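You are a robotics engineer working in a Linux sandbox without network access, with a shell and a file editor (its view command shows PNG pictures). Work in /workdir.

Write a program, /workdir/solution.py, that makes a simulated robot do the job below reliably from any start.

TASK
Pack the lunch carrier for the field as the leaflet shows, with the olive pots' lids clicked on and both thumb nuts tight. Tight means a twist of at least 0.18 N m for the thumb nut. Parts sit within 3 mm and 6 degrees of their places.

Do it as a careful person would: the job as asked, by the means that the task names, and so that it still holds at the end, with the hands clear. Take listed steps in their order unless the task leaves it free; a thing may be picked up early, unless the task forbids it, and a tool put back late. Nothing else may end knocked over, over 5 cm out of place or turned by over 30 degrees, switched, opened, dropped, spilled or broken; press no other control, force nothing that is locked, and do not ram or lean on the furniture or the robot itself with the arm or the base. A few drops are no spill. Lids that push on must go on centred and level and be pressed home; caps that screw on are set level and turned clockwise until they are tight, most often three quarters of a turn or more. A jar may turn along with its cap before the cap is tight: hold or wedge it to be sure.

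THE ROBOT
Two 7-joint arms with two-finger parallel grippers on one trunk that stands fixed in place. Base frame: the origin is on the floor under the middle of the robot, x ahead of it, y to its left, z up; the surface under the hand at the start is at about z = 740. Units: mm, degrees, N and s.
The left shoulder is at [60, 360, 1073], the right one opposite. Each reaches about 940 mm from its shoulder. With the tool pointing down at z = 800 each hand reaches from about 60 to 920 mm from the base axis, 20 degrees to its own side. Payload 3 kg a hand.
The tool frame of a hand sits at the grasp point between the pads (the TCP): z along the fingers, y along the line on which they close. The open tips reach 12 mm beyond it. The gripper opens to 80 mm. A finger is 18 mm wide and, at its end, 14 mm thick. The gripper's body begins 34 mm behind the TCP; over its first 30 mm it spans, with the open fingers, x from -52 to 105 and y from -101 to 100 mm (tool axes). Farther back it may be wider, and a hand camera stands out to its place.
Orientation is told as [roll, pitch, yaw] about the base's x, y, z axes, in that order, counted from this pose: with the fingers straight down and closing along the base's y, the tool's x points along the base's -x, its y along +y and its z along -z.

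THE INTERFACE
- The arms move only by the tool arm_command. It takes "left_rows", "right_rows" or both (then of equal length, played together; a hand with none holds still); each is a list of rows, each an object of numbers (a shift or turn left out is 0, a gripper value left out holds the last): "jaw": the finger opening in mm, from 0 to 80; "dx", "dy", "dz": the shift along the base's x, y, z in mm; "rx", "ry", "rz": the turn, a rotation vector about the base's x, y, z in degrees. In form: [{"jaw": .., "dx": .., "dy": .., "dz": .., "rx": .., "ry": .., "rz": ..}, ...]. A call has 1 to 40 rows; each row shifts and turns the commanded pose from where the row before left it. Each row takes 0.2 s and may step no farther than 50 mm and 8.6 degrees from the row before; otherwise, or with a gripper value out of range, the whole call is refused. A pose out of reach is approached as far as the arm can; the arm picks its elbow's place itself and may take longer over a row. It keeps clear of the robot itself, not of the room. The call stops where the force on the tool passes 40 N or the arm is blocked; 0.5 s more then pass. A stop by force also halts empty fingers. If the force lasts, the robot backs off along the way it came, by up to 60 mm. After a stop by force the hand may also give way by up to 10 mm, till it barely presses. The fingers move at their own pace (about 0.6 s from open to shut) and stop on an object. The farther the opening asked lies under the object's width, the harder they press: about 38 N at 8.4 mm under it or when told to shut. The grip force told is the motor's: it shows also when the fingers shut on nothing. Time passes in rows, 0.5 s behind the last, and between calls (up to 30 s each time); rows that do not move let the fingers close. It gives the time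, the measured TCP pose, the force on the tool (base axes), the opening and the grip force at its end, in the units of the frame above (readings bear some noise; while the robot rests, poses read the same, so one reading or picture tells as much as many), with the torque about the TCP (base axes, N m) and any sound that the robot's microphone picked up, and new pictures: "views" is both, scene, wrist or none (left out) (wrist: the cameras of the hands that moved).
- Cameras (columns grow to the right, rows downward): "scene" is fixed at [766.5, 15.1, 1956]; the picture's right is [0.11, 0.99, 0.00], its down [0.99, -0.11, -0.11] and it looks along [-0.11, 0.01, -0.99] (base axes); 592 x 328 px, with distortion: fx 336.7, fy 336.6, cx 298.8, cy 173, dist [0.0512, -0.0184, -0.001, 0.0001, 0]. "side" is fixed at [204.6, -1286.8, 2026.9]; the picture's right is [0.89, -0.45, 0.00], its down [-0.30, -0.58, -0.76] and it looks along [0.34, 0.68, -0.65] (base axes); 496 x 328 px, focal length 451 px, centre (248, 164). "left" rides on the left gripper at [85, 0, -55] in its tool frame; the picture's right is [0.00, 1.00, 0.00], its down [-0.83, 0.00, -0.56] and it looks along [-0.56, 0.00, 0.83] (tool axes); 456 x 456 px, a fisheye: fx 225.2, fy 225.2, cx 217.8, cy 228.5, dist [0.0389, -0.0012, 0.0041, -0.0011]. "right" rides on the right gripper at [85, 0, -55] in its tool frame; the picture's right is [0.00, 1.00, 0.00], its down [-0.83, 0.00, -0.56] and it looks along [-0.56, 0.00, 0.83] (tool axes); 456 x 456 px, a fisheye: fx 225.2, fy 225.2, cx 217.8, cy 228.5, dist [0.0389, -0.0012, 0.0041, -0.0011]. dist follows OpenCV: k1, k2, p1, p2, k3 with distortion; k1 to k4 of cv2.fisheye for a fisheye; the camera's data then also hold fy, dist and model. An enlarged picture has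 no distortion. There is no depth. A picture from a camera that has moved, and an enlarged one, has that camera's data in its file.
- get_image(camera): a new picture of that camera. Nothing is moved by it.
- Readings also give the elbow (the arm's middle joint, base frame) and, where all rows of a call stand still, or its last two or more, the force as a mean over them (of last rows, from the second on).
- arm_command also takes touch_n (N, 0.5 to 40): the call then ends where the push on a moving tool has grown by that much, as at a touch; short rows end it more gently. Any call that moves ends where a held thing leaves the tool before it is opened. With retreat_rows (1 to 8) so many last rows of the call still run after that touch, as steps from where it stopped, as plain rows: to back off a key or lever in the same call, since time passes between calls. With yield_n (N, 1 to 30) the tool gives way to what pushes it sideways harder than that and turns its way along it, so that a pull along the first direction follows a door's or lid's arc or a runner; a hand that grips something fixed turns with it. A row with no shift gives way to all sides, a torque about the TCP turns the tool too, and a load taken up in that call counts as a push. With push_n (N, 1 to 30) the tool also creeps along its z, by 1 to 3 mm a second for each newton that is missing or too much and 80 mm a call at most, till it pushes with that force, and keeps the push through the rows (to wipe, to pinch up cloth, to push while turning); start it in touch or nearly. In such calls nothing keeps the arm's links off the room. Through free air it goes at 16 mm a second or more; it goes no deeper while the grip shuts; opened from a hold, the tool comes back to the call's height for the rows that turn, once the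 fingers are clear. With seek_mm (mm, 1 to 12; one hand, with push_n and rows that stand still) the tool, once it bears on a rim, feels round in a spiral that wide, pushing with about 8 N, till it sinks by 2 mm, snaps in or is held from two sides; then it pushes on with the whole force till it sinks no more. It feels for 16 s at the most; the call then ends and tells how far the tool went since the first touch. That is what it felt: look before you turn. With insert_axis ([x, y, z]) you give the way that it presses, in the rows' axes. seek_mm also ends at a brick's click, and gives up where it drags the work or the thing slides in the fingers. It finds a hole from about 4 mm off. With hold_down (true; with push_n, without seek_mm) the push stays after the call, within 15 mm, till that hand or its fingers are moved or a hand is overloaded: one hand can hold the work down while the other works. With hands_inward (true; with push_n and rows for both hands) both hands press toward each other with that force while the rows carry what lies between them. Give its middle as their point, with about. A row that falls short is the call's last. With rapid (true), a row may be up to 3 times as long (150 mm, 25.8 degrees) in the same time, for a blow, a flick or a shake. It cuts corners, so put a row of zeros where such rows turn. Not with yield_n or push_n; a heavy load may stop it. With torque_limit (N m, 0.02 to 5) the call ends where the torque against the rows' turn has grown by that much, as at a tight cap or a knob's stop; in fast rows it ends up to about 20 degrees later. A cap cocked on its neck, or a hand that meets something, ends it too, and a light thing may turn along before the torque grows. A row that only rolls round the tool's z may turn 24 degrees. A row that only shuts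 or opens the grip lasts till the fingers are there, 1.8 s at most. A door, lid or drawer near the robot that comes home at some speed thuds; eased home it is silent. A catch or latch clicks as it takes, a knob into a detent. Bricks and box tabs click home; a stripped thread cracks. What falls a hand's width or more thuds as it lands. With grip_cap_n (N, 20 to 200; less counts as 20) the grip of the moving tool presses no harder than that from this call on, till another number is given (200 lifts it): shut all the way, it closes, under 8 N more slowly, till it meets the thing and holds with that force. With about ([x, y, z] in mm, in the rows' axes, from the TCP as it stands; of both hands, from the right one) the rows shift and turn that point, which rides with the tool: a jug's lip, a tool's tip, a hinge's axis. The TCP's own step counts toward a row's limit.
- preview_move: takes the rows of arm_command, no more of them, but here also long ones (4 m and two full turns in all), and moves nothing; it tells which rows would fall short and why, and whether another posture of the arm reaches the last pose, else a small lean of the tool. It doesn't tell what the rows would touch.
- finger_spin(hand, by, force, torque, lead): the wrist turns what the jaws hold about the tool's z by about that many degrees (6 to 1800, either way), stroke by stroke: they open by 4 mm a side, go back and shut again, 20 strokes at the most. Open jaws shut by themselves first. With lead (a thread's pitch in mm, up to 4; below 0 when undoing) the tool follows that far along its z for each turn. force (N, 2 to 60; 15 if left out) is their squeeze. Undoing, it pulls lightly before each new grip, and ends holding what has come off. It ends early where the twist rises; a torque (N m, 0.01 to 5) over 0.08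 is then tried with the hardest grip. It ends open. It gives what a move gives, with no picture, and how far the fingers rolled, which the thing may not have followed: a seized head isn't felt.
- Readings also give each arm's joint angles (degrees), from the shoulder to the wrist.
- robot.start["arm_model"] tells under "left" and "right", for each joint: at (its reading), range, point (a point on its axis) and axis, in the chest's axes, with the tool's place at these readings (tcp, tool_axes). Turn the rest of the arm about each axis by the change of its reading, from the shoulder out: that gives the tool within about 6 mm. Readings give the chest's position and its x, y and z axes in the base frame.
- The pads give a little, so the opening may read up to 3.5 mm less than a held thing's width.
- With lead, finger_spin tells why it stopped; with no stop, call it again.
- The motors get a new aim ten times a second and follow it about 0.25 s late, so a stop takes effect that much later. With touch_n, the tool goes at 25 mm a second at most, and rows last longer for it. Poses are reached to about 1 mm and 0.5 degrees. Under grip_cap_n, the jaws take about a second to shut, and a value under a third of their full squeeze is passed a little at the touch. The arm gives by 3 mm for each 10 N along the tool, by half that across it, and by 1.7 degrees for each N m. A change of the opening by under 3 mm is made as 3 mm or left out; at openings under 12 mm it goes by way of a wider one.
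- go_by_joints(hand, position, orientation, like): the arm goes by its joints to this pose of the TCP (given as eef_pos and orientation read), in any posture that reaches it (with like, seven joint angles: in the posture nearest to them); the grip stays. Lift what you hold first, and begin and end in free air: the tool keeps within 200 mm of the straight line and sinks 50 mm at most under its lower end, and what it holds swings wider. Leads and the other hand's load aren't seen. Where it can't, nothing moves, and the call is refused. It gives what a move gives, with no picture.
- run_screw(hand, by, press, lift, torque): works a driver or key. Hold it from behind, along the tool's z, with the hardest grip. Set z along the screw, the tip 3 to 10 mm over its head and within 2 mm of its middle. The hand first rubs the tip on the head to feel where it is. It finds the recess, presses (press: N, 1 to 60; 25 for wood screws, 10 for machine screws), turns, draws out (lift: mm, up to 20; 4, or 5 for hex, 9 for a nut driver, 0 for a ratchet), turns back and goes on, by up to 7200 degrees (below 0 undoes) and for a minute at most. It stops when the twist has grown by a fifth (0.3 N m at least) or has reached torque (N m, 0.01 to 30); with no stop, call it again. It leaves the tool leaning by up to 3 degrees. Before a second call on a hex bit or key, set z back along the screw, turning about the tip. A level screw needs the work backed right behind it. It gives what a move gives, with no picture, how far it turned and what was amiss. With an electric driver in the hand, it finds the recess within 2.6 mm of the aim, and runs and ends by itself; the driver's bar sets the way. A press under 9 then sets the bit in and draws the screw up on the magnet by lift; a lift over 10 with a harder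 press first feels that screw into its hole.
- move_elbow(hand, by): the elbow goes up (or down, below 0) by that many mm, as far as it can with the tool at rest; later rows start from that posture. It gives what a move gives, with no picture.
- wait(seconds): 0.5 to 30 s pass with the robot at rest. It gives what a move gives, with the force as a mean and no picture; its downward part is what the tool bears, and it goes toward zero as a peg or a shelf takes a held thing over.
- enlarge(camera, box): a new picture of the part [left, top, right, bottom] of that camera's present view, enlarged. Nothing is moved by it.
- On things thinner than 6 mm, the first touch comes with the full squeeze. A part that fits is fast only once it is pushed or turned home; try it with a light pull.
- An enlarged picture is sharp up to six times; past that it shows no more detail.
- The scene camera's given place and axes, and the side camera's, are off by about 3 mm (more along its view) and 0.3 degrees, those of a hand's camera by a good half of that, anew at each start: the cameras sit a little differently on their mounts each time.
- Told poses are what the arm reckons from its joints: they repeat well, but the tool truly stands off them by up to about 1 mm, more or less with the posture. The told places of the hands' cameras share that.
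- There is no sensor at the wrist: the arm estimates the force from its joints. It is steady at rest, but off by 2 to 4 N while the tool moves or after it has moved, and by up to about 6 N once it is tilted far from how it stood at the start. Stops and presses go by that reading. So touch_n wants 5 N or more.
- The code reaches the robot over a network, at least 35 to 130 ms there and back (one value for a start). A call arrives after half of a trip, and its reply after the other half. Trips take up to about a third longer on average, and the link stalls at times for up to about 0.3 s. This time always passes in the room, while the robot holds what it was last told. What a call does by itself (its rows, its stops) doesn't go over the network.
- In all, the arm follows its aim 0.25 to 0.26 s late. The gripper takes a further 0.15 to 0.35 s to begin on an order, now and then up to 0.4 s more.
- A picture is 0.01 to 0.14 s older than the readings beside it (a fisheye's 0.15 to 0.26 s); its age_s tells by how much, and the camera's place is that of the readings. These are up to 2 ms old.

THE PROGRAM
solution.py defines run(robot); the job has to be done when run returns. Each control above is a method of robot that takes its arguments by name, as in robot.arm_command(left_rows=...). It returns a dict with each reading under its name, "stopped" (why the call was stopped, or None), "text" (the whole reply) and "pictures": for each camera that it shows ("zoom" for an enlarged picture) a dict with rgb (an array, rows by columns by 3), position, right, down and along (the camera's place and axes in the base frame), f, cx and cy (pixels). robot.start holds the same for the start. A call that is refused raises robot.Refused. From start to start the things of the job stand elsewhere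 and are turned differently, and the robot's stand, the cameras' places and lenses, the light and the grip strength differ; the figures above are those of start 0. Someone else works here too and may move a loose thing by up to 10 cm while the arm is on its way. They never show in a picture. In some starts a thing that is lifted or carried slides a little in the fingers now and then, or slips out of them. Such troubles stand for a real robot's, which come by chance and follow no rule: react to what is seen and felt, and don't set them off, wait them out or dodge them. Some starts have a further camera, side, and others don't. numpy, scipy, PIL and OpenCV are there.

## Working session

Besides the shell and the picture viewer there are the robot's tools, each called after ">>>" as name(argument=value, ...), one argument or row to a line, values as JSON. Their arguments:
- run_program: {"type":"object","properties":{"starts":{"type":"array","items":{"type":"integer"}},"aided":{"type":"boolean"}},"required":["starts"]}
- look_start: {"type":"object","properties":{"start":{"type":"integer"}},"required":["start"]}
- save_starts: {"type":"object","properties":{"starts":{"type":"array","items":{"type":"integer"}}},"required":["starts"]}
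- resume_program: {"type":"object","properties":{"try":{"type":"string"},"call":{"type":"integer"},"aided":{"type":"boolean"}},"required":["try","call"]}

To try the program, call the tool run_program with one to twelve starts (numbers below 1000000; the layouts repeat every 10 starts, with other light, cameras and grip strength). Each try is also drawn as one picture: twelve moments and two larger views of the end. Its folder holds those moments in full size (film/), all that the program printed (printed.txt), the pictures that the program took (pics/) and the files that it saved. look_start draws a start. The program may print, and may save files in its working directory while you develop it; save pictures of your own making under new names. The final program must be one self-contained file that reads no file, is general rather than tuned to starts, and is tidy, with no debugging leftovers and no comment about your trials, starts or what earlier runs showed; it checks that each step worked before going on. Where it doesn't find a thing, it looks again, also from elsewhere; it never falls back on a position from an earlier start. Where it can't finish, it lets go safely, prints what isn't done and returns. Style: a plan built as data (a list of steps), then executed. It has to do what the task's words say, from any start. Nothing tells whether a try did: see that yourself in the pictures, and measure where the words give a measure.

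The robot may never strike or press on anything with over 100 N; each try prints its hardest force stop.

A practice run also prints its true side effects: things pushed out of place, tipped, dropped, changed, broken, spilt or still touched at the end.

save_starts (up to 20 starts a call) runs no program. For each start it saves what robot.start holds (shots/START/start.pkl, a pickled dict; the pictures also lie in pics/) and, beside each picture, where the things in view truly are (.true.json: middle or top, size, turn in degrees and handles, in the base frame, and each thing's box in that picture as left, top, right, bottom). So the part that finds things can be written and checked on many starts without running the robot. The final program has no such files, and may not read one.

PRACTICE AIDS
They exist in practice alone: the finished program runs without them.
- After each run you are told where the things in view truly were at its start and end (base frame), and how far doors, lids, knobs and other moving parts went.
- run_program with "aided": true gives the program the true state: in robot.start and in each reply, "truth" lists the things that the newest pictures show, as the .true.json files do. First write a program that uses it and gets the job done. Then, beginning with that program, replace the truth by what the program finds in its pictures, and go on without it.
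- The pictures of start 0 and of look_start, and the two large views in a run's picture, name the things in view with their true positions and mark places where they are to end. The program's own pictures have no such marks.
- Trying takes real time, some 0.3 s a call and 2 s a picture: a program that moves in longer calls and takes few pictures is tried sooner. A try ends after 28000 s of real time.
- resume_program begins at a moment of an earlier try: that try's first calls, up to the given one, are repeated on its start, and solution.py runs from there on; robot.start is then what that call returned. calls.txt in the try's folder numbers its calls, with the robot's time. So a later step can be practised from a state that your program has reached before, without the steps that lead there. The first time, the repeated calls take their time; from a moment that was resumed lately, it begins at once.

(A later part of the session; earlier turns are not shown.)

View /workdir/tmp/m.png

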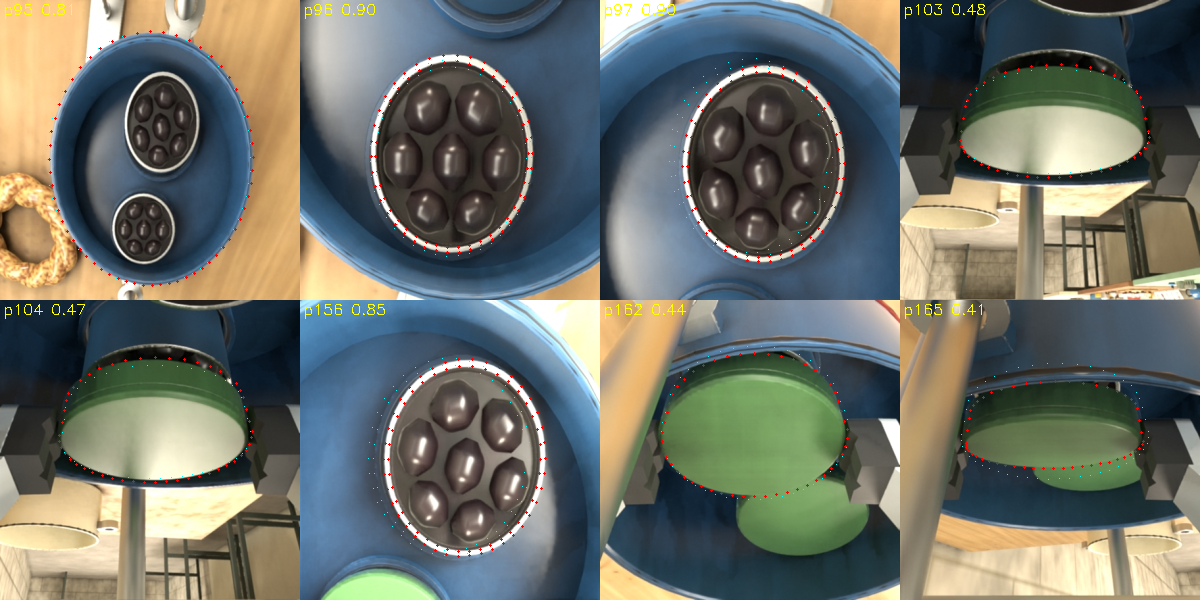

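```bash
cd /workdir && wc -l src/*.py && cat src/a_geometry.py src/b_parts.py
```

```text
   97 src/a_geometry.py
  162 src/b_parts.py
  196 src/c_seeing.py
  218 src/d_arm.py
  623 src/e_packer.py
 1296 total
"""Packs the lunch carrier as its leaflet shows.

Lengths are in mm, angles in degrees. A pose is a 4x4 matrix in the base frame. A part's own frame
sits in the middle of its foot, with x along its ears or its bar.

The hand cameras find the parts by colour and measure them by their outlines. The arms lower
everything by touch, and each step is looked over before the next begins.
"""
import itertools
from contextlib import suppress
from dataclasses import dataclass

import cv2
import numpy as np
from numpy.linalg import inv, norm
from scipy.ndimage import gaussian_filter1d
from scipy.optimize import least_squares
from scipy.spatial.transform import Rotation


class Trouble(Exception):
    """Something did not go as expected; the step may be tried again."""


# ---------------------------------------------------------------------------------------- geometry

UP = np.array([0.0, 0.0, 1.0])
TABLE = 740.0


def unit(angle):
    angle = np.radians(angle)
    return np.stack([np.cos(angle), np.sin(angle), 0 * angle], -1)


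def bearing(v):
    return np.degrees(np.arctan2(v[..., 1], v[..., 0]))


def wrap(angle, period=360):
    return (angle + period / 2) % period - period / 2


def pose(shift=(0, 0, 0), turn=(0, 0, 0)):
    """The pose (or poses) with this position and rotation vector."""
    shift, turn = np.broadcast_arrays(np.asarray(shift, float), np.asarray(turn, float))
    result = np.zeros(shift.shape[:-1] + (4, 4))
    result[..., :3, :3] = Rotation.from_rotvec(turn.copy(), degrees=True).as_matrix()
    result[..., :3, 3] = shift
    result[..., 3, 3] = 1
    return result


def upright(position, yaw=0.0):
    return pose(position, np.multiply.outer(yaw, UP))


def hand_pose(position, yaw, pitch=0.0, roll=0.0):
    """A tool pose from the angles in which the robot tells it."""
    return upright(position, yaw) @ pose(turn=(0, pitch, 0)) @ pose(turn=(roll, 0, 0)) @ pose(turn=(0, 180, 0))


def origin(frame):
    return frame[..., :3, 3]


def rotation_vector(frame):
    return Rotation.from_matrix(frame[:3, :3]).as_rotvec(degrees=True)


def carried(frame, points):
    """Points given in a frame, in the axes that the frame is given in."""
    return np.asarray(points, float) @ frame[:3, :3].T + origin(frame)


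def raised(frame, by):
    return pose(by * UP) @ frame


def at_height(frame, z):
    return raised(frame, z - origin(frame)[2])


def apart(a, b):
    """The distance between points as seen from above."""
    return norm(np.asarray(a)[..., :2] - np.asarray(b)[..., :2], axis=-1)


def rings(*circles, x=0.0):
    """Points on level circles (radius, height) round an upright axis through (x, 0)."""
    return np.concatenate([r * unit(np.linspace(0, 360, int(24 + 2.5 * r), endpoint=False)) + [x, 0, h]
                           for r, h in circles])


def lattice(*axes):
    return np.array(list(itertools.product(*axes)), float)


# ------------------------------------------------------------------------------------------- parts

STUD_OFFSET = 79.0      # from the carrier's middle to either rod
STUD_HEIGHT = 190.0
NUT_SEAT = 186.5        # where a nut rests before it is turned
THREAD = 0.8            # its pitch
TIN_RADIUS = 65.3
LEANS = (0, -5, 5, -10, 10, -15, 15, -22, 22, -28, 28)     # of the hand, to make room for it


@dataclass(frozen=True, eq=False)
class Kind:
    """What is known of a kind of part: its shape, its looks and how it is held."""
    name: str
    radius: float           # of its footprint
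    body: np.ndarray        # points that the hand has to keep clear of
    marks: tuple            # for spotting: (height, least score, [(colour, region, weight)])
    outline: list           # for measuring: [(shade that is stronger inside, samples, points of a convex shape)]
    grips: list = ()        # [(cost, the tool's pose in the part's frame)]
    jaws: tuple = ()        # opening to approach with, to ask for, to read when held, to let go with
    squeeze: float = 20     # N
    fold: int = 72          # in how many turns about its axis it looks the same
    least_fit: float = 0.33
    fallen: "Kind" = None   # the same part lying on its side

    @property
    def eared(self):
        """Whether it spans both rods, so that its yaw counts."""
        return self.fold <= 2

    @property
    def freedom(self):
        """What is to be measured of it when it stands on a level: x and y, and the yaw if that counts."""
        return (0, 1, 5) if self.eared else (0, 1)

    @property
    def height(self):
        return self.body[:, 2].max()


def band(inner, outer):
    return lambda x, y: (np.hypot(x, y) >= inner) & (np.hypot(x, y) <= outer)


def strip(inner, outer, low, high):
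    return lambda x, y: (abs(x) >= inner) & (abs(x) <= outer) & (y >= low) & (y <= high)


def lean_cost(angle):
    return 0.04 * abs(angle) + (angle / 21) ** 4


def round_grips(tip, offsets=(0,)):
    """Grips across a round part with the fingertips at this height, leaning and off-centre."""
    grips = []
    for pitch, offset in itertools.product(LEANS, offsets):
        cos, sin, _ = unit(pitch)
        grips.append((lean_cost(pitch) + 0.15 * abs(offset), hand_pose((6 * sin - offset, 0, tip + 12 * cos), 0, pitch)))
    return grips


def tin(name, marks, shade, **more):
    """A tin is pinched by its wall: best upright with the camera over the nearer ear, else leaning, for more reach."""
    def pinch(angle, side, pitch):
        return hand_pose(63.5 * unit(angle) + 48 * UP, angle + 90 * side, pitch)

    ears = [edge for x in (-STUD_OFFSET, STUD_OFFSET)
            for edge in (("cool", 24, rings((10.8, 45.5), x=x)), ("warm", 24, rings((5.4, 45.5), x=x)))]
    grips = [(0.1 * abs(abs(angle - 90) - 23), pinch(angle, np.sign(90 - angle), 0)) for angle in (55, 67, 113, 125)]
    grips += [(3.5 + 0.06 * abs(pitch), pinch(90 + angle, side, pitch))
              for angle, side, pitch in lattice((-66, -45, -23, 23, 45, 66), (-1, 1), (0, -15, 15, -28, 28, 40))]
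    return Kind(name, TIN_RADIUS, rings((62, 54), (62, 44), (62, 30), (66, 54), (65, 30), (65, 10)), marks,
                [(shade, 120, rings((65.1, 53), (64, 0)))] + ears, grips, (20, 0, 4.5, 14), 200, fold=2, **more)


FRAME = Kind("frame", 64, rings((64, 4)),
             (4, 0.66, [("pale", band(0, 60), 0.5), ("pale", band(0, 10), 0.5), ("pale", band(68, 76), -1)]),
             [("cool", 120, rings((64.2, 4), (64.2, 0)))]
             + [("cool", 40, lattice((58 * side, 90.5 * side), (-12, 12), [4])) for side in (-1, 1)],
             fold=2, least_fit=0.42)
RED_TIN = tin("red tin", (45, 0.5, [("red", band(0, 62), 1), ("red", band(72, 80), -1)]), "red", least_fit=0.22)
BLUE_TIN = tin("blue tin", (45, 0.5, [("blue", band(0, 62), 1), ("blue", band(72, 80), -1)]), "cool")
CREAM_TIN = tin("cream tin", (50, 0.55, [("pale", band(54, 64), 0.6), ("pale", band(0, 20), 0.4), ("pale", band(72, 80), -1)]),
                "cool", least_fit=0.31)
PEPPER = Kind("pepper", 20.5, rings((18.5, 36), (20.5, 26), (20.5, 15)),
              (32, 0.4, [("yellow", band(15, 20), 1), ("yellow", band(0, 9), -0.7), ("yellow", band(25, 29), -0.7)]),
              [("green", 100, rings((16.5, 3), (20.4, 17), (20.4, 24), (18, 35))), ("red", 50, rings((13.6, 36)))],
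              round_grips(21, (0, -4, 4)), (55, 30, 38.5, 43))
POT = Kind("olive pot", 24, rings((24, 28), (24, 15)),
           (26, 0.55, [("cool", band(0, 22), 0.6), ("dark", band(0, 20), 0.4), ("cool", band(28, 34), -1)]),
           [("light", 80, rings((23.8, 28))), ("dark", 80, rings((22.4, 28)))],
           round_grips(20, (0, -4, 4)), (62, 39, 47, 52), least_fit=0.36)
POT_LID = Kind("pot lid", 27, rings((27.3, 10), (27.3, 3)),
               (8, 0.55, [("green", band(0, 26), 1), ("green", band(31, 35), -0.7)]),
               [("green", 100, rings((26.6, 9.5), (26.6, 0)))],
               round_grips(3.5, (0, -4, 4)), (68, 46, 54, 59), least_fit=0.4)
BREAD = Kind("bread", 53, rings((53, 12), (46, 23), (36, 23)),
             (18, 0.43, [("crust", band(32, 49), 1), ("crust", band(0, 20), -0.7), ("crust", band(58, 64), -0.7)]),
             [("crust", 120, rings((51.5, 12), (48, 20), (48, 4))), ("hole", 80, rings((28, 12)))],
             round_grips(7), (12, 29, 25, 15), least_fit=0.19)
COVER = Kind("carrier lid", 66, np.concatenate([rings((66, 9)), rings((12.5, 22))]),
             (12, 0.7, [("pale", band(25, 62), 0.6), ("dark", band(0, 9), 0.4), ("pale", band(70, 78), -1)]),
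             [("light", 120, rings((65.1, 6))), ("dark", 60, rings((12.8, 21), (12.8, 10)))],
             round_grips(12), (40, 16, 25.5, 31), least_fit=0.45)
BAR = lattice(np.arange(-91, 92, 7), (-12, 12), (0, 4))
WOOD = np.concatenate([7 * unit(np.arange(0, 360, 30))[:, [2, 0, 1]] + [x, 0, 34.5] for x in (-27, -9, 9, 27)])
ON_SIDE = pose((0, 34.2, 11.8), (98, 0, 0))
FALLEN_HANDLE = Kind("fallen handle", 38, carried(ON_SIDE, np.concatenate([BAR, WOOD])),
                     (10, 0.77, [("dark", strip(0, 24, -4, 4), 0.54), ("dark", strip(0, 24, -22, -14), -0.54),
                                 ("cool", strip(0, 86, 30, 34), 0.46), ("cool", strip(50, 86, 0, 16), -0.46)]),
                     [("cool", 120, carried(ON_SIDE, BAR[BAR[:, 1] > 0])), ("dark", 80, carried(ON_SIDE, WOOD))],
                     [(0.1 * abs(x), hand_pose((x, 0, 14), yaw)) for yaw in (0, 180) for x in (0, -12, 12)],
                     (22, 0, 14, 30), 200, fold=1, least_fit=0.48)
HANDLE = Kind("handle", 12, np.concatenate([BAR, WOOD, lattice((-41, 41), [0], (15, 30))]),
              (5, 0.6, [("cool", strip(45, 90, -11, 11), 1), ("cool", strip(0, 100, 16, 24), -0.6),
                        ("cool", strip(0, 100, -24, -16), -0.6), ("cool", strip(94, 100, -16, 16), -0.1)]),
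              [("cool", 160, BAR)] + [("warm", 16, rings((2.9, 4), x=x)) for x in (-STUD_OFFSET, STUD_OFFSET)],
              [(lean_cost(roll) + 0.1 * abs(x), hand_pose((x, 0, 34), 0, 0, roll) @ pose(-4 * UP))
               for roll in LEANS for x in (0, -10, 10, -19, 19)],
              (30, 0, 14, 26), 200, fold=2, least_fit=0.35, fallen=FALLEN_HANDLE)
NUT = Kind("thumb nut", 13, rings((13, 13)),
           (11, 0.5, [("yellow", band(4, 12), 1), ("yellow", band(17, 23), -1.5), ("dark", band(4, 12), -0.3)]),
           [("yellow", 80, rings((12.5, 13), (12.5, 0))), ("dark", 30, rings((2.55, 13)))],
           round_grips(4), (40, 0, 25, 32), 25, least_fit=0.36)
KINDS = (FRAME, RED_TIN, BLUE_TIN, CREAM_TIN, PEPPER, POT, POT_LID, BREAD, COVER, HANDLE, NUT)

# From above, a stud's tip is a grey disc in a faintly beige chamfer on the grey shoulder of its rod.
STUD = Kind("stud", 4.5, rings(*lattice([4.5], np.arange(10, 191, 9))), (),
            [(shade, 40, rings((1.48, STUD_HEIGHT))) for shade in ("grey", None)]
            + [(shade, 40, rings((2.5, STUD_HEIGHT - 1))) for shade in ("beige", None)], least_fit=0.32)


@dataclass(eq=False)
class Thing:
    kind: Kind
    pose: np.ndarray

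    @property
    def place(self):
        return origin(self.pose)

    @property
    def opening(self):
        """Of the jaws that come for it: wide on the table, narrow in the carrier."""
        return self.kind.jaws[0 if self.place[2] < TABLE + 2 else 3]

    def body(self):
        return carried(self.pose, self.kind.body)

    def footprint(self):
        points = level_grid(self.place, 96, 6).reshape(-1, 3)
        return points[self.room(points) < 3]

    def room(self, points):
        """How far these points lie outside its footprint, ears and bar included."""
        local = carried(inv(self.pose), points)[..., :2]
        room = norm(local, axis=-1) - self.kind.radius
        if self.kind.eared:
            room = np.minimum(room, np.hypot(np.maximum(abs(local[..., 0]) - STUD_OFFSET, 0), local[..., 1]) - 13)
        return room
```

```bash
cd /workdir && cat src/e_packer.py | head -520
```

```text
# ---------------------------------------------------------------------------------------- the plan

@dataclass(frozen=True)
class Step:
    action: str             # a method of Packer
    hand: str
    name: str = ""          # of the part that it deals with
    kind: Kind = None
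    on: str = "frame"       # the packed part that takes it
    at: tuple = (0, 0, 0)   # its seat on that part (x to the right, y ahead); for a slide, where the carrier goes
    within: float = 2.0     # how closely it has to sit; for a slide, how far from its first place it may end


# The carrier is slid to where both hands reach all of a tin, and back before the last tin is filled.
WORK_PLACE = (760, 0, TABLE)
END_PLACE = (780, 6, TABLE)
PLAN = [
    Step("survey", "left"),
    Step("calibrate", "right", "right stud"),
    Step("calibrate", "left", "left stud"),
    Step("put", "left", "red tin", RED_TIN, at=(0, 0, 5), within=2.8),
    Step("slide", "left", "red tin", at=WORK_PLACE, within=150),
    Step("put", "left", "far right pepper", PEPPER, "red tin", (26, 26, 7)),
    Step("put", "left", "far left pepper", PEPPER, "red tin", (-26, 26, 7)),
    Step("put", "left", "near right pepper", PEPPER, "red tin", (26, -26, 7)),
    Step("put", "left", "near left pepper", PEPPER, "red tin", (-26, -26, 7)),
    Step("put", "right", "blue tin", BLUE_TIN, at=(0, 0, 55), within=2.8),
    Step("put", "right", "left pot", POT, "blue tin", (-31.5, 0, 7)),
    Step("put", "right", "right pot", POT, "blue tin", (31.5, 0, 7)),
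    Step("put", "right", "left pot's lid", POT_LID, "left pot", (0, 0, 22), within=1.5),
    Step("press", "right", "left pot's lid"),
    Step("put", "right", "right pot's lid", POT_LID, "right pot", (0, 0, 22), within=1.5),
    Step("press", "right", "right pot's lid"),
    Step("centre", "right", "left pot's lid", POT_LID, "blue tin", (-31.5, 0, 28)),
    Step("centre", "right", "right pot's lid", POT_LID, "blue tin", (31.5, 0, 28)),
    Step("put", "left", "cream tin", CREAM_TIN, at=(0, 0, 105), within=2.8),
    Step("slide", "left", "cream tin", at=END_PLACE, within=40),
    Step("put", "right", "bread", BREAD, "cream tin", (0, 0, 7)),
    Step("put", "right", "carrier lid", COVER, "cream tin", (0, 0, 50)),
    Step("put", "left", "handle", HANDLE, at=(0, 0, 178), within=2.8),
    Step("put", "left", "left nut", NUT, "left stud", (0, 0, NUT_SEAT)),
    Step("tighten", "left", "left nut"),
    Step("put", "right", "right nut", NUT, "right stud", (0, 0, NUT_SEAT)),
    Step("tighten", "right", "right nut"),
]

TRIES = 8
TIPPED = pose((0, 0, 52), (-55, 0, 0))      # how a fallen handle is held before it is let go
TORQUE = 0.26       # N m, at which spinning a nut ends
TIGHT = 0.22        # N m that a nut then has to hold: the 0.18 asked for, and a margin for the reading
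LOOKOUTS = (740, 650, 560)  # how far ahead the hands go to look over the table
FAR_LOOKOUT = 880           # and their cameras, to look behind the carrier
SEARCH = [0 * UP] * 2 + [radius * unit(137.5 * i) for i, radius in enumerate(np.linspace(0.9, 2.2, 9))]
FINGERTIP_GRIPS = [(lean_cost(pitch), hand_pose(POT_LID.height * UP, 0, pitch) @ pose((9 * np.sign(pitch), 0, -FINGERTIP)))
                   for pitch in LEANS]


# ---------------------------------------------------------------------------------------- the work

class Packer:
    """Keeps track of where things are and carries out the steps."""

    def __init__(self, robot):
        self.robot = robot
        self.arms = {side: Arm(robot, side) for side in ("left", "right")}
        self.loose = []         # things seen on the table
        self.first_seen = []    # the same, before anything was moved
        self.packed = {}        # the carrier's parts by name
        self.home = None        # where the carrier stood at first
        self.doubted = 0 * UP   # where a close look last missed a part; if it is found there again, that look was wrong

    def do(self, step):
        for _ in range(TRIES):
            try:
                return getattr(self, step.action)(self.use(self.arms[step.hand]), step)
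            except (Trouble, self.robot.Refused) as trouble:
                print(f"{step.action} {step.name}: {trouble}")
                self.let_go()
        raise Trouble(f"gave up on: {step.action} {step.name}")

    def use(self, arm):
        self.other(arm).park()
        return arm

    def other(self, arm):
        return self.arms["right" if arm.side == "left" else "left"]

    def let_go(self):
        """Puts whatever is held down on the table and takes the hands up."""
        for arm, _ in itertools.product(self.arms.values(), range(3)):
            try:
                if arm.grip is not None:
                    self.set_down(arm, arm.place)
                if arm.held:
                    self.release(arm)
                arm.rise()
            except (Trouble, self.robot.Refused) as trouble:
                print(f"letting go: {trouble}")

    # Finding things

    def wanted(self, kind):
        """How many parts of a kind are still to be packed."""
        return len({step.name for step in PLAN if step.kind is kind} - set(self.packed))

    def known(self, kind):
        return [t for t in self.loose if t.kind in (kind, kind.fallen)]

    def missing(self, kind):
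        return len(self.known(kind)) < self.wanted(kind)

    @staticmethod
    def scan(arm, kinds):
        """The things of these kinds that the hand's camera shows on the table, and the picture."""
        picture = arm.photo()
        middle = np.r_[picture.eye[:2] + 70 * unit(bearing(arm.place - picture.eye))[:2], TABLE]
        wood = wood_tone(picture)
        found = [f for kind in kinds for f in spot(picture, wood, kind, middle, 0.7 * (picture.eye[2] - TABLE))]
        things = []
        for _, thing in sorted(found, key=lambda f: -f[0]):
            kind = thing.kind
            if picture.shows(thing.body()).mean() > 0.9 and all(t.room(thing.place) > 0.5 * kind.radius for t in things):
                thing.pose, score = fit([picture], kind.outline, thing.pose, 12, kind.freedom)
                if score > kind.least_fit:
                    things.append(thing)
        return things, picture

    def behind_carrier(self, eye, thing):
        if not self.packed:
            return False
        top = max(t.place[2] + t.kind.height for t in self.packed.values() if t.kind is not STUD)
        sight = np.linspace(thing.place, thing.place + (eye - thing.place) * (top - TABLE) / (eye[2] - TABLE), 12)
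        return self.packed["frame"].room(sight).min() < 5

    def refresh(self, arm):
        """Brings the list of loose things up to date with what the hand's camera shows."""
        kinds = [kind for kind in KINDS if self.wanted(kind) or not self.packed]
        if self.packed and HANDLE in kinds and not any(t.kind is HANDLE for t in self.loose):
            kinds.append(FALLEN_HANDLE)
        things, picture = self.scan(arm, kinds)
        things = [t for t in things if not self.behind_carrier(picture.eye, t)]
        self.loose = things + [old for old in self.loose
                               if (apart(old.place, picture.eye) > 90 or self.behind_carrier(picture.eye, old))
                               and all(t.room(old.place) > 0.5 * old.kind.radius for t in things)]

    def look_round(self, arm, x):
        for hand in (self.other(arm), arm):
            self.use(hand)
            for y in (370, 120):
                hand.rise()
                hand.go(hand_pose((x, y * hand.sign, 1080), 0), rest=3)
                self.refresh(hand)

    def search(self, arm, kind):
        """Looks over the table from more and more places, as long as a part of this kind is missing."""
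        for x in LOOKOUTS:
            if self.missing(kind):
                self.look_round(arm, x)
        for hand, y in itertools.product((self.other(arm), arm), (70, 330)):
            if self.missing(kind):
                self.use(hand).view(np.array([FAR_LOOKOUT, y * hand.sign, TABLE]), 320)
                self.refresh(hand)
        self.use(arm)

    def find(self, arm, kind):
        """Measures the loose thing of a kind that is handiest; gives the arm that is to take it and the thing."""
        for _ in range(5):
            if not self.known(kind):
                self.search(arm, kind)
            if not self.known(kind):
                break
            thing = min(self.known(kind), key=lambda t: apart(t.place, self.packed["frame"].place))
            reach = [apart(thing.place, a.shoulder) - kind.radius for a in (arm, self.other(arm))]
            taker = self.use(arm if reach[0] < max(770, reach[1]) else self.other(arm))
            thing = self.find_again(taker, thing)
            if thing:
                return taker, thing
        raise Trouble(f"no {kind.name} is to be found")

    def find_again(self, arm, thing):
        """A loose thing as measured from straight above or, in case of glare, aslant; None if it is no longer there."""
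        for slant in (0, -70):
            arm.view(thing.place + [slant, 0, 0], 290)
            self.refresh(arm)
            for seen in [t for t in self.loose if t.kind is thing.kind and apart(t.place, thing.place) < 25]:
                found = arm.measure(seen.kind, seen.pose, 12)
                if found is not None:
                    seen.pose = found
                    return seen
                self.loose.remove(seen)
        return None

    def seek_on_carrier(self, arm, step):
        """A part that has fallen into the carrier, on top of it or on to its rods; None if there is none."""
        def is_new(found):
            return all(apart(t.place, origin(found)) > 12 for t in self.packed.values() if t.kind is kind)

        kind = step.kind
        middle = at_height(self.packed["frame"].pose, origin(self.seat(step))[2])
        if kind.eared:
            hanging = lattice(np.arange(10, self.entry_height(kind, middle), 12), (-8, 0, 8))
            guesses = [*upright(0 * UP, np.arange(-80, 81, 10)), *(pose(z * UP, (0, tilt, 0)) for z, tilt in hanging)]
        else:
            span = 80 if kind is NUT else 20 if kind.radius > 50 else 40
            guesses = pose(lattice(np.arange(-span, span + 1, 20), np.arange(-40, 41, 20), (0, -22)))
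        pictures = arm.photo_pair(origin(middle) + kind.height * UP, 105, max(200, 1130 - origin(middle)[2] - kind.height))
        fits = [fit(pictures, kind.outline, middle @ guess, 14, (0, 1, 5 if kind.eared else 2)) for guess in guesses]
        found, score = max(fits, key=lambda f: f[1] * is_new(f[0]))
        if kind.radius < 40 and not kind.eared:
            pictures = arm.photo_pair(origin(found) + kind.height * UP, kind.radius + 15, 130)
        for reach in (10, 5, 2):
            axes = found @ pose(0.8 * kind.height * UP)
            found, score = fit(pictures, kind.outline, found, reach, range(6 if kind.eared else 5), axes)
        return Thing(kind, found) if score > 1.3 * kind.least_fit and is_new(found) else None

    def move_carrier(self, motion):
        for thing in self.packed.values():
            thing.pose = motion @ thing.pose

    def measure_packed(self, arm, thing, reach=10):
        """Where a part of the carrier stands now, from straight above; None if it isn't about where it was."""
        kind = thing.kind
        arm.view(thing.place + kind.height * UP, 90 + 2 * kind.radius)
        found = arm.measure(kind, thing.pose, reach, (0, 1), edges=1 if kind.eared else None)
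        if found is None and kind is STUD:
            nut = arm.measure(NUT, raised(thing.pose, NUT_SEAT), reach)
            return None if nut is None else raised(nut, -NUT_SEAT)
        return found

    def locate(self, arm, name):
        """Measures a packed part where it stands now; if it has moved, the carrier as well."""
        thing = self.packed[name]
        found = None if thing.kind is FRAME else self.measure_packed(arm, thing)
        if found is None or apart(origin(found), thing.place) > 1.5:
            self.locate_carrier(arm)
            if thing.kind in (FRAME, STUD):
                return
            found = self.measure_packed(arm, thing) if found is None else upright(origin(found), bearing(thing.pose[:3, 0]))
        if found is None:
            raise Trouble(f"the {name} isn't where it should be")
        thing.pose = found

    def locate_carrier(self, arm):
        """Measures the carrier by its two studs."""
        studs = [self.packed["left stud"], self.packed["right stud"]]
        for _ in range(3):
            left, right = (self.measure_packed(arm, stud) for stud in studs)
            if left is not None and right is not None and abs(apart(origin(left), origin(right)) - 2 * STUD_OFFSET) < 2:
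                carrier = upright(origin(left + right) / 2, bearing(origin(right - left)))
                return self.move_carrier(carrier @ inv(self.packed["frame"].pose))
            self.look_for_carrier(arm)
        raise Trouble("the carrier is not to be found")

    def look_for_carrier(self, arm):
        """Seeks the carrier far and wide by its uppermost rim, and its yaw by the metal that stands out from it."""
        top = [t for t in self.packed.values() if t.kind.radius > 60 and t.kind.eared][-1]
        for reach in (110, 20):
            arm.view(top.place, 330)
            picture = arm.photo()
            found, _ = fit([picture], top.kind.outline[:1], top.pose, reach)
            self.move_carrier(found @ inv(top.pose))
        yaw = ear_yaw(picture, wood_tone(picture), top.place + top.kind.height * UP)
        self.move_carrier(top.pose @ upright(0 * UP, wrap(yaw - bearing(top.pose[:3, 0]), 180)) @ inv(top.pose))

    # Choosing how to hold things

    def obstacles(self, skip):
        """Points of all other things, and of a fence behind the farthest parts, where the leaflet stands."""
        fence = lattice([0], np.arange(-600, 601, 8), TABLE + np.array([20, 60, 100]))
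        fence[:, 0] = np.max([np.where(abs(fence[:, 1] - t.place[1]) < 200, t.place[0] + t.kind.radius + 15, 880)
                              for t in self.first_seen + self.loose], axis=0)
        return np.concatenate([fence] + [t.body() for t in [*self.loose, *self.packed.values()] if t is not skip])

    def choose_grip(self, arm, kind, grips, stations, skip=None):
        """The grip with the most room at all stations (pose, jaw opening), and the part's pose to go with it at each."""
        points = self.obstacles(skip)
        turns = upright((0, 0, 0), np.arange(0, 360, 360 / kind.fold))
        best, choice = -2.0, None
        for cost, grip in sorted(grips, key=lambda g: g[0]):
            merit, poses, twist = 6 - cost, [], 0
            for station, gap in stations:
                if merit <= best:
                    break
                tools = station @ turns @ grip
                near = points[(apart(points, origin(station)) < 130 + kind.radius) & (points[:, 2] > origin(tools)[0, 2] - 20)]
                possible = arm.reaches(tools) & arm.reaches(arm.overhead(tools, grip), 3 if origin(station)[2] > TABLE + 2 else -15)
                room = np.array([min(arm.clearance(t, gap, near), 9) if ok else -99 for t, ok in zip(tools, possible)])
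                i = np.argmax(room - 0.002 * abs(arm.twist(tools) - twist))
                merit, twist = min(merit, room[i] - cost), arm.twist(tools[i])
                poses.append(station @ turns[i])
            if merit > best:
                best, choice = merit, (grip, *poses)
        if choice is None:
            raise Trouble(f"there is no room to handle the {kind.name}")
        return choice

    def carrier_track(self):
        """The frame at places along the way that it is slid."""
        frame = self.packed["frame"]
        return [Thing(FRAME, pose(way) @ frame.pose) for way in np.linspace(0 * UP, WORK_PLACE - frame.place, 5)]

    def free_poses(self, kind, near, arms):
        """Poses on the table for a part, clear of the others and in reach of these arms; the best first."""
        seen = np.concatenate([t.footprint() for t in self.first_seen])
        low, high = seen.min(0), seen.max(0)
        places = lattice(np.arange(low[0], high[0], 12), np.arange(low[1], high[1], 12), [TABLE])
        places = places[np.all([apart(places, arm.shoulder) < 780 for arm in arms], axis=0)]
        costs = 0.1 * apart(places, near) - 0.3 * np.min([t.room(places) for t in self.carrier_track()], axis=0).clip(max=100)
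        rated = []
        for yaw in (0, 45, 90, 135) if kind.eared else (0,):
            points = places[:, None] + Thing(kind, upright((0, 0, 0), yaw)).footprint()
            room = np.min([t.room(points) for t in self.loose] + [t.room(points) - 10 for t in self.carrier_track()], axis=(0, 2))
            fine = (room > 6) & ((points[..., :2] >= low[:2]) & (points[..., :2] <= high[:2])).all((1, 2))
            rated += [(cost, upright(place, yaw)) for place, cost in zip(places[fine], (costs - room.clip(max=35))[fine])]
        return [place for _, place in sorted(rated, key=lambda r: r[0])]

    def free_place(self, arm, near, arms, attitude=pose()):
        """A free pose on the table at which the hand has room to let go of the held part."""
        kind = arm.held
        for place in self.free_poses(kind, near, arms)[:240:4]:
            with suppress(Trouble):
                _, turned = self.choose_grip(arm, kind, [(0, arm.grip)], [(place @ attitude, max(kind.jaws[2:]))])
                return turned @ inv(attitude)
        raise Trouble(f"there is no free place for the {kind.name}")

    # Handling things

    def take(self, arm, thing, grip):
        """Grips a thing where it stands, after a last look that it is still there."""
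        kind, tool = thing.kind, thing.pose @ grip
        arm.travel(tool)
        arm.sounds = ""
        arm.jaw(thing.opening)
        arm.descend(raised(tool, 30))
        if thing in self.loose and apart(thing.place, self.doubted) > 2:
            seen = arm.measure(kind, thing.pose, 8, rigour=0.65)
            if seen is None or apart(origin(seen), thing.place) > 5.5:
                self.doubted = thing.place
                raise Trouble(f"the {kind.name} has been moved")
        arm.descend(tool)
        arm.settle(tool)
        arm.jaw(kind.jaws[1], grip_cap_n=kind.squeeze)
        if not arm.holds(kind):
            arm.jaw(thing.opening)
            raise Trouble(f"the fingers haven't got the {kind.name}")
        arm.held = kind

    def lift(self, arm, thing, grip):
        """Takes a thing up; one that hangs crooked on the rods is set level first."""
        self.take(arm, thing, grip)
        self.loose = [t for t in self.loose if t is not thing]
        arm.grip = grip
        if thing.kind.eared and thing.pose[2, 2] < 0.9999:
            top = thing.kind.height * UP
            arm.settle(upright(carried(thing.pose, top) - top, bearing(thing.pose[:3, 0])) @ grip)
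        arm.rise()

    @staticmethod
    def allow_for_sliding(arm):
        """Corrects the grip by how far the held part is seen to have slid along the fingers or tipped between them."""
        seen = arm.measure(arm.held, arm.pose @ inv(arm.grip), 9, (0, 2, 4), arm.pose)
        if seen is None:
            return
        slid, sight = inv(arm.pose) @ seen @ arm.grip, origin(arm.lens_on_tool)
        slid = pose(-sight * origin(slid)[0] / sight[0]) @ slid     # one picture tells depth poorly
        if abs(origin(slid)[2]) > 1.3 or norm(rotation_vector(slid)) > 3:
            arm.grip = arm.grip @ inv(slid)

    @staticmethod
    def entry_height(kind, seat):
        """How far over its seat a part is still clear of what guides it there."""
        if not kind.eared:
            return 25
        return TABLE + STUD_HEIGHT + 8 - (0 if kind is HANDLE else 43) - origin(seat)[2]

    def insert(self, arm, seat):
        """Lowers the held part into its seat, feeling round where it catches on the way."""
        kind = arm.held
        arm.travel(seat @ arm.grip)
        arm.descend(raised(seat @ arm.grip, self.entry_height(kind, seat)))
        for shift in SEARCH:
            goal = pose(shift) @ seat @ arm.grip
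            height = arm.place[2] - origin(goal)[2]
            arm.settle(raised(goal, height))
            arm.lower(height, 4)
            height = arm.place[2] - origin(goal)[2]
            if height < -2.8:
                raise Trouble(f"the {kind.name} meets nothing in its seat")
            if height < 1.8:
                return
            arm.shift(8 * UP)
            self.allow_for_sliding(arm)
        raise Trouble(f"the {kind.name} doesn't go into its seat")

    def release(self, arm):
        """Eases off and lets go. A nut stays pressed down, as it is only just on its stud."""
        kind, carried_here = arm.held, arm.grip is not None
        arm.held = arm.grip = None
        if carried_here and kind is not NUT:
            arm.shift(2 * UP)
        arm.jaw(kind.jaws[3])
        arm.rise()

    def set_down(self, arm, near, arms=None):
        """Sets the held part down on a free place of the table."""
        kind, place = arm.held, self.free_place(arm, near, arms or [arm])
        arm.travel(place @ arm.grip)
        arm.descend(raised(place @ arm.grip, 20))
        arm.lower(20, 12)
        self.release(arm)
        self.loose.append(Thing(kind, place))

    def stand_up(self, arm, near, arms):
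        """Tips the held, fallen handle well past its balance, just over the table, and lets it settle on its bar."""
        grip, place = arm.grip, self.free_place(arm, near, arms, TIPPED)
        arm.travel(place @ grip)
        arm.go(raised(place @ TIPPED @ grip, 60), step=20)
        arm.go(place @ TIPPED @ grip, step=10)
        self.release(arm)
        arm.go(arm.overhead(place @ grip))
        self.loose.append(Thing(HANDLE, place @ pose((0, 25, 0))))

    def move_aside(self, arm, thing, near, arms):
        grip, thing.pose = self.choose_grip(arm, thing.kind, thing.kind.grips, [(thing.pose, thing.opening)], thing)
        self.lift(arm, thing, grip)
        (self.stand_up if thing.kind is FALLEN_HANDLE else self.set_down)(arm, near, arms)

    def drag(self, arm, thing, way):
        """Slides a thing over what it stands on."""
        grip, facing = self.choose_grip(arm, thing.kind, thing.kind.grips, [(thing.pose, thing.opening)], thing)
        self.take(arm, Thing(thing.kind, facing), grip)
        arm.shift(way, step=4)
        self.release(arm)

    # The steps

    def survey(self, arm, step):
        """Finds the parts on the table, and the frame among them."""
        for x in LOOKOUTS:
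            self.look_round(arm, x)
            frames = [t for t in self.loose if t.kind is FRAME]
            if frames:
                break
        else:
            raise Trouble("the frame is not to be found")
        frame = self.find_again(self.use(self.arms["right"]), frames[0])
        if frame is None:
            raise Trouble("the frame has been moved")
        self.first_seen = [Thing(t.kind, t.pose) for t in self.loose]
        self.loose.remove(frame)
        self.home = frame.place.copy()
        carrier = upright(frame.place, wrap(bearing(frame.pose[:3, 0]) + 90, 180) - 90)
        self.packed = {"frame": Thing(FRAME, carrier),
                       "left stud": Thing(STUD, carrier @ pose((-STUD_OFFSET, 0, 0))),
                       "right stud": Thing(STUD, carrier @ pose((STUD_OFFSET, 0, 0)))}

    def calibrate(self, arm, step):
        """Finds how the hand's camera sits on its mount, by looking at a stud from several sides."""
        stud = self.measure_packed(arm, self.packed[step.name])
        if stud is None:
            self.look_for_carrier(arm)
            raise Trouble("the stud isn't where it should be")
        tip = carried(stud, STUD_HEIGHT * UP)
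        sightings = []
        for side, distance, pitch in ((95, 90, 0), (95, 130, 30), (95, 200, 0), (180, 230, 0), (180, 90, 0),
                                      (180, 130, 30), (265, 130, 30), (265, 200, 0), (265, 90, 0)):
            arm.view(tip, distance, bearing(tip - arm.shoulder) + side * arm.sign, (pitch, 15, 30))
            picture = arm.photo(tip, 15)
            seen, score = fit([picture], STUD.outline, stud, 10)
            if score > STUD.least_fit:
                sightings.append((picture, carried(seen, STUD_HEIGHT * UP)))
        if len(sightings) < 6:
            raise Trouble("the stud is not to be made out")
        mount, miss = solve_mount(sightings, tip)
        if miss > 1.2:
            raise Trouble("the views of the stud don't agree")
        arm.mount = mount

    def put(self, arm, step):
        """Brings a part to its seat, and sets it right until a look shows that it sits there."""
        kind, handy, thing = step.kind, arm.shoulder + [600, 0, 0], None
        self.search(arm, kind)
        stray = self.missing(kind) and self.seek_on_carrier(arm, step)
        if stray:
            self.move_aside(arm, stray, handy, [arm])
        self.locate(arm, step.on)
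        for _ in range(6):
            taker, thing = (arm, thing) if thing else self.find(arm, kind)
            grip = None
            if taker is arm and thing.kind is kind:
                with suppress(Trouble):
                    stations = [(self.seat(step), max(kind.jaws[2:]) - 2), (thing.pose, thing.opening)]
                    grip, seat, thing.pose = self.choose_grip(arm, kind, kind.grips, stations, thing)
            if grip is None:
                self.move_aside(taker, thing, handy, [arm, taker])
                thing = None
                continue
            self.lift(arm, thing, grip)
            self.insert(arm, seat)
            self.release(arm)
            thing = self.look_at_seat(arm, step)
            if apart(thing.place, origin(self.seat(step))) < step.within or "snap" in arm.sounds:
                self.packed[step.name] = thing
                for hand in self.arms.values():
                    hand.floor = max(hand.floor, thing.place[2] + kind.height + 16)
                return
            if not self.stands_inside(step):
                break
        raise Trouble(f"the {kind.name} doesn't stay in its place")

    def seat(self, step):
        return self.packed[step.on].pose @ pose(step.at)

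    def stands_inside(self, step):
        """Whether the step's part goes into a tin, and so leaves what it stands on in view."""
        return step.at[2] + step.kind.height < self.packed[step.on].kind.height

    def look_at_seat(self, arm, step):
        """The step's part as it stands in or beside its seat."""
```

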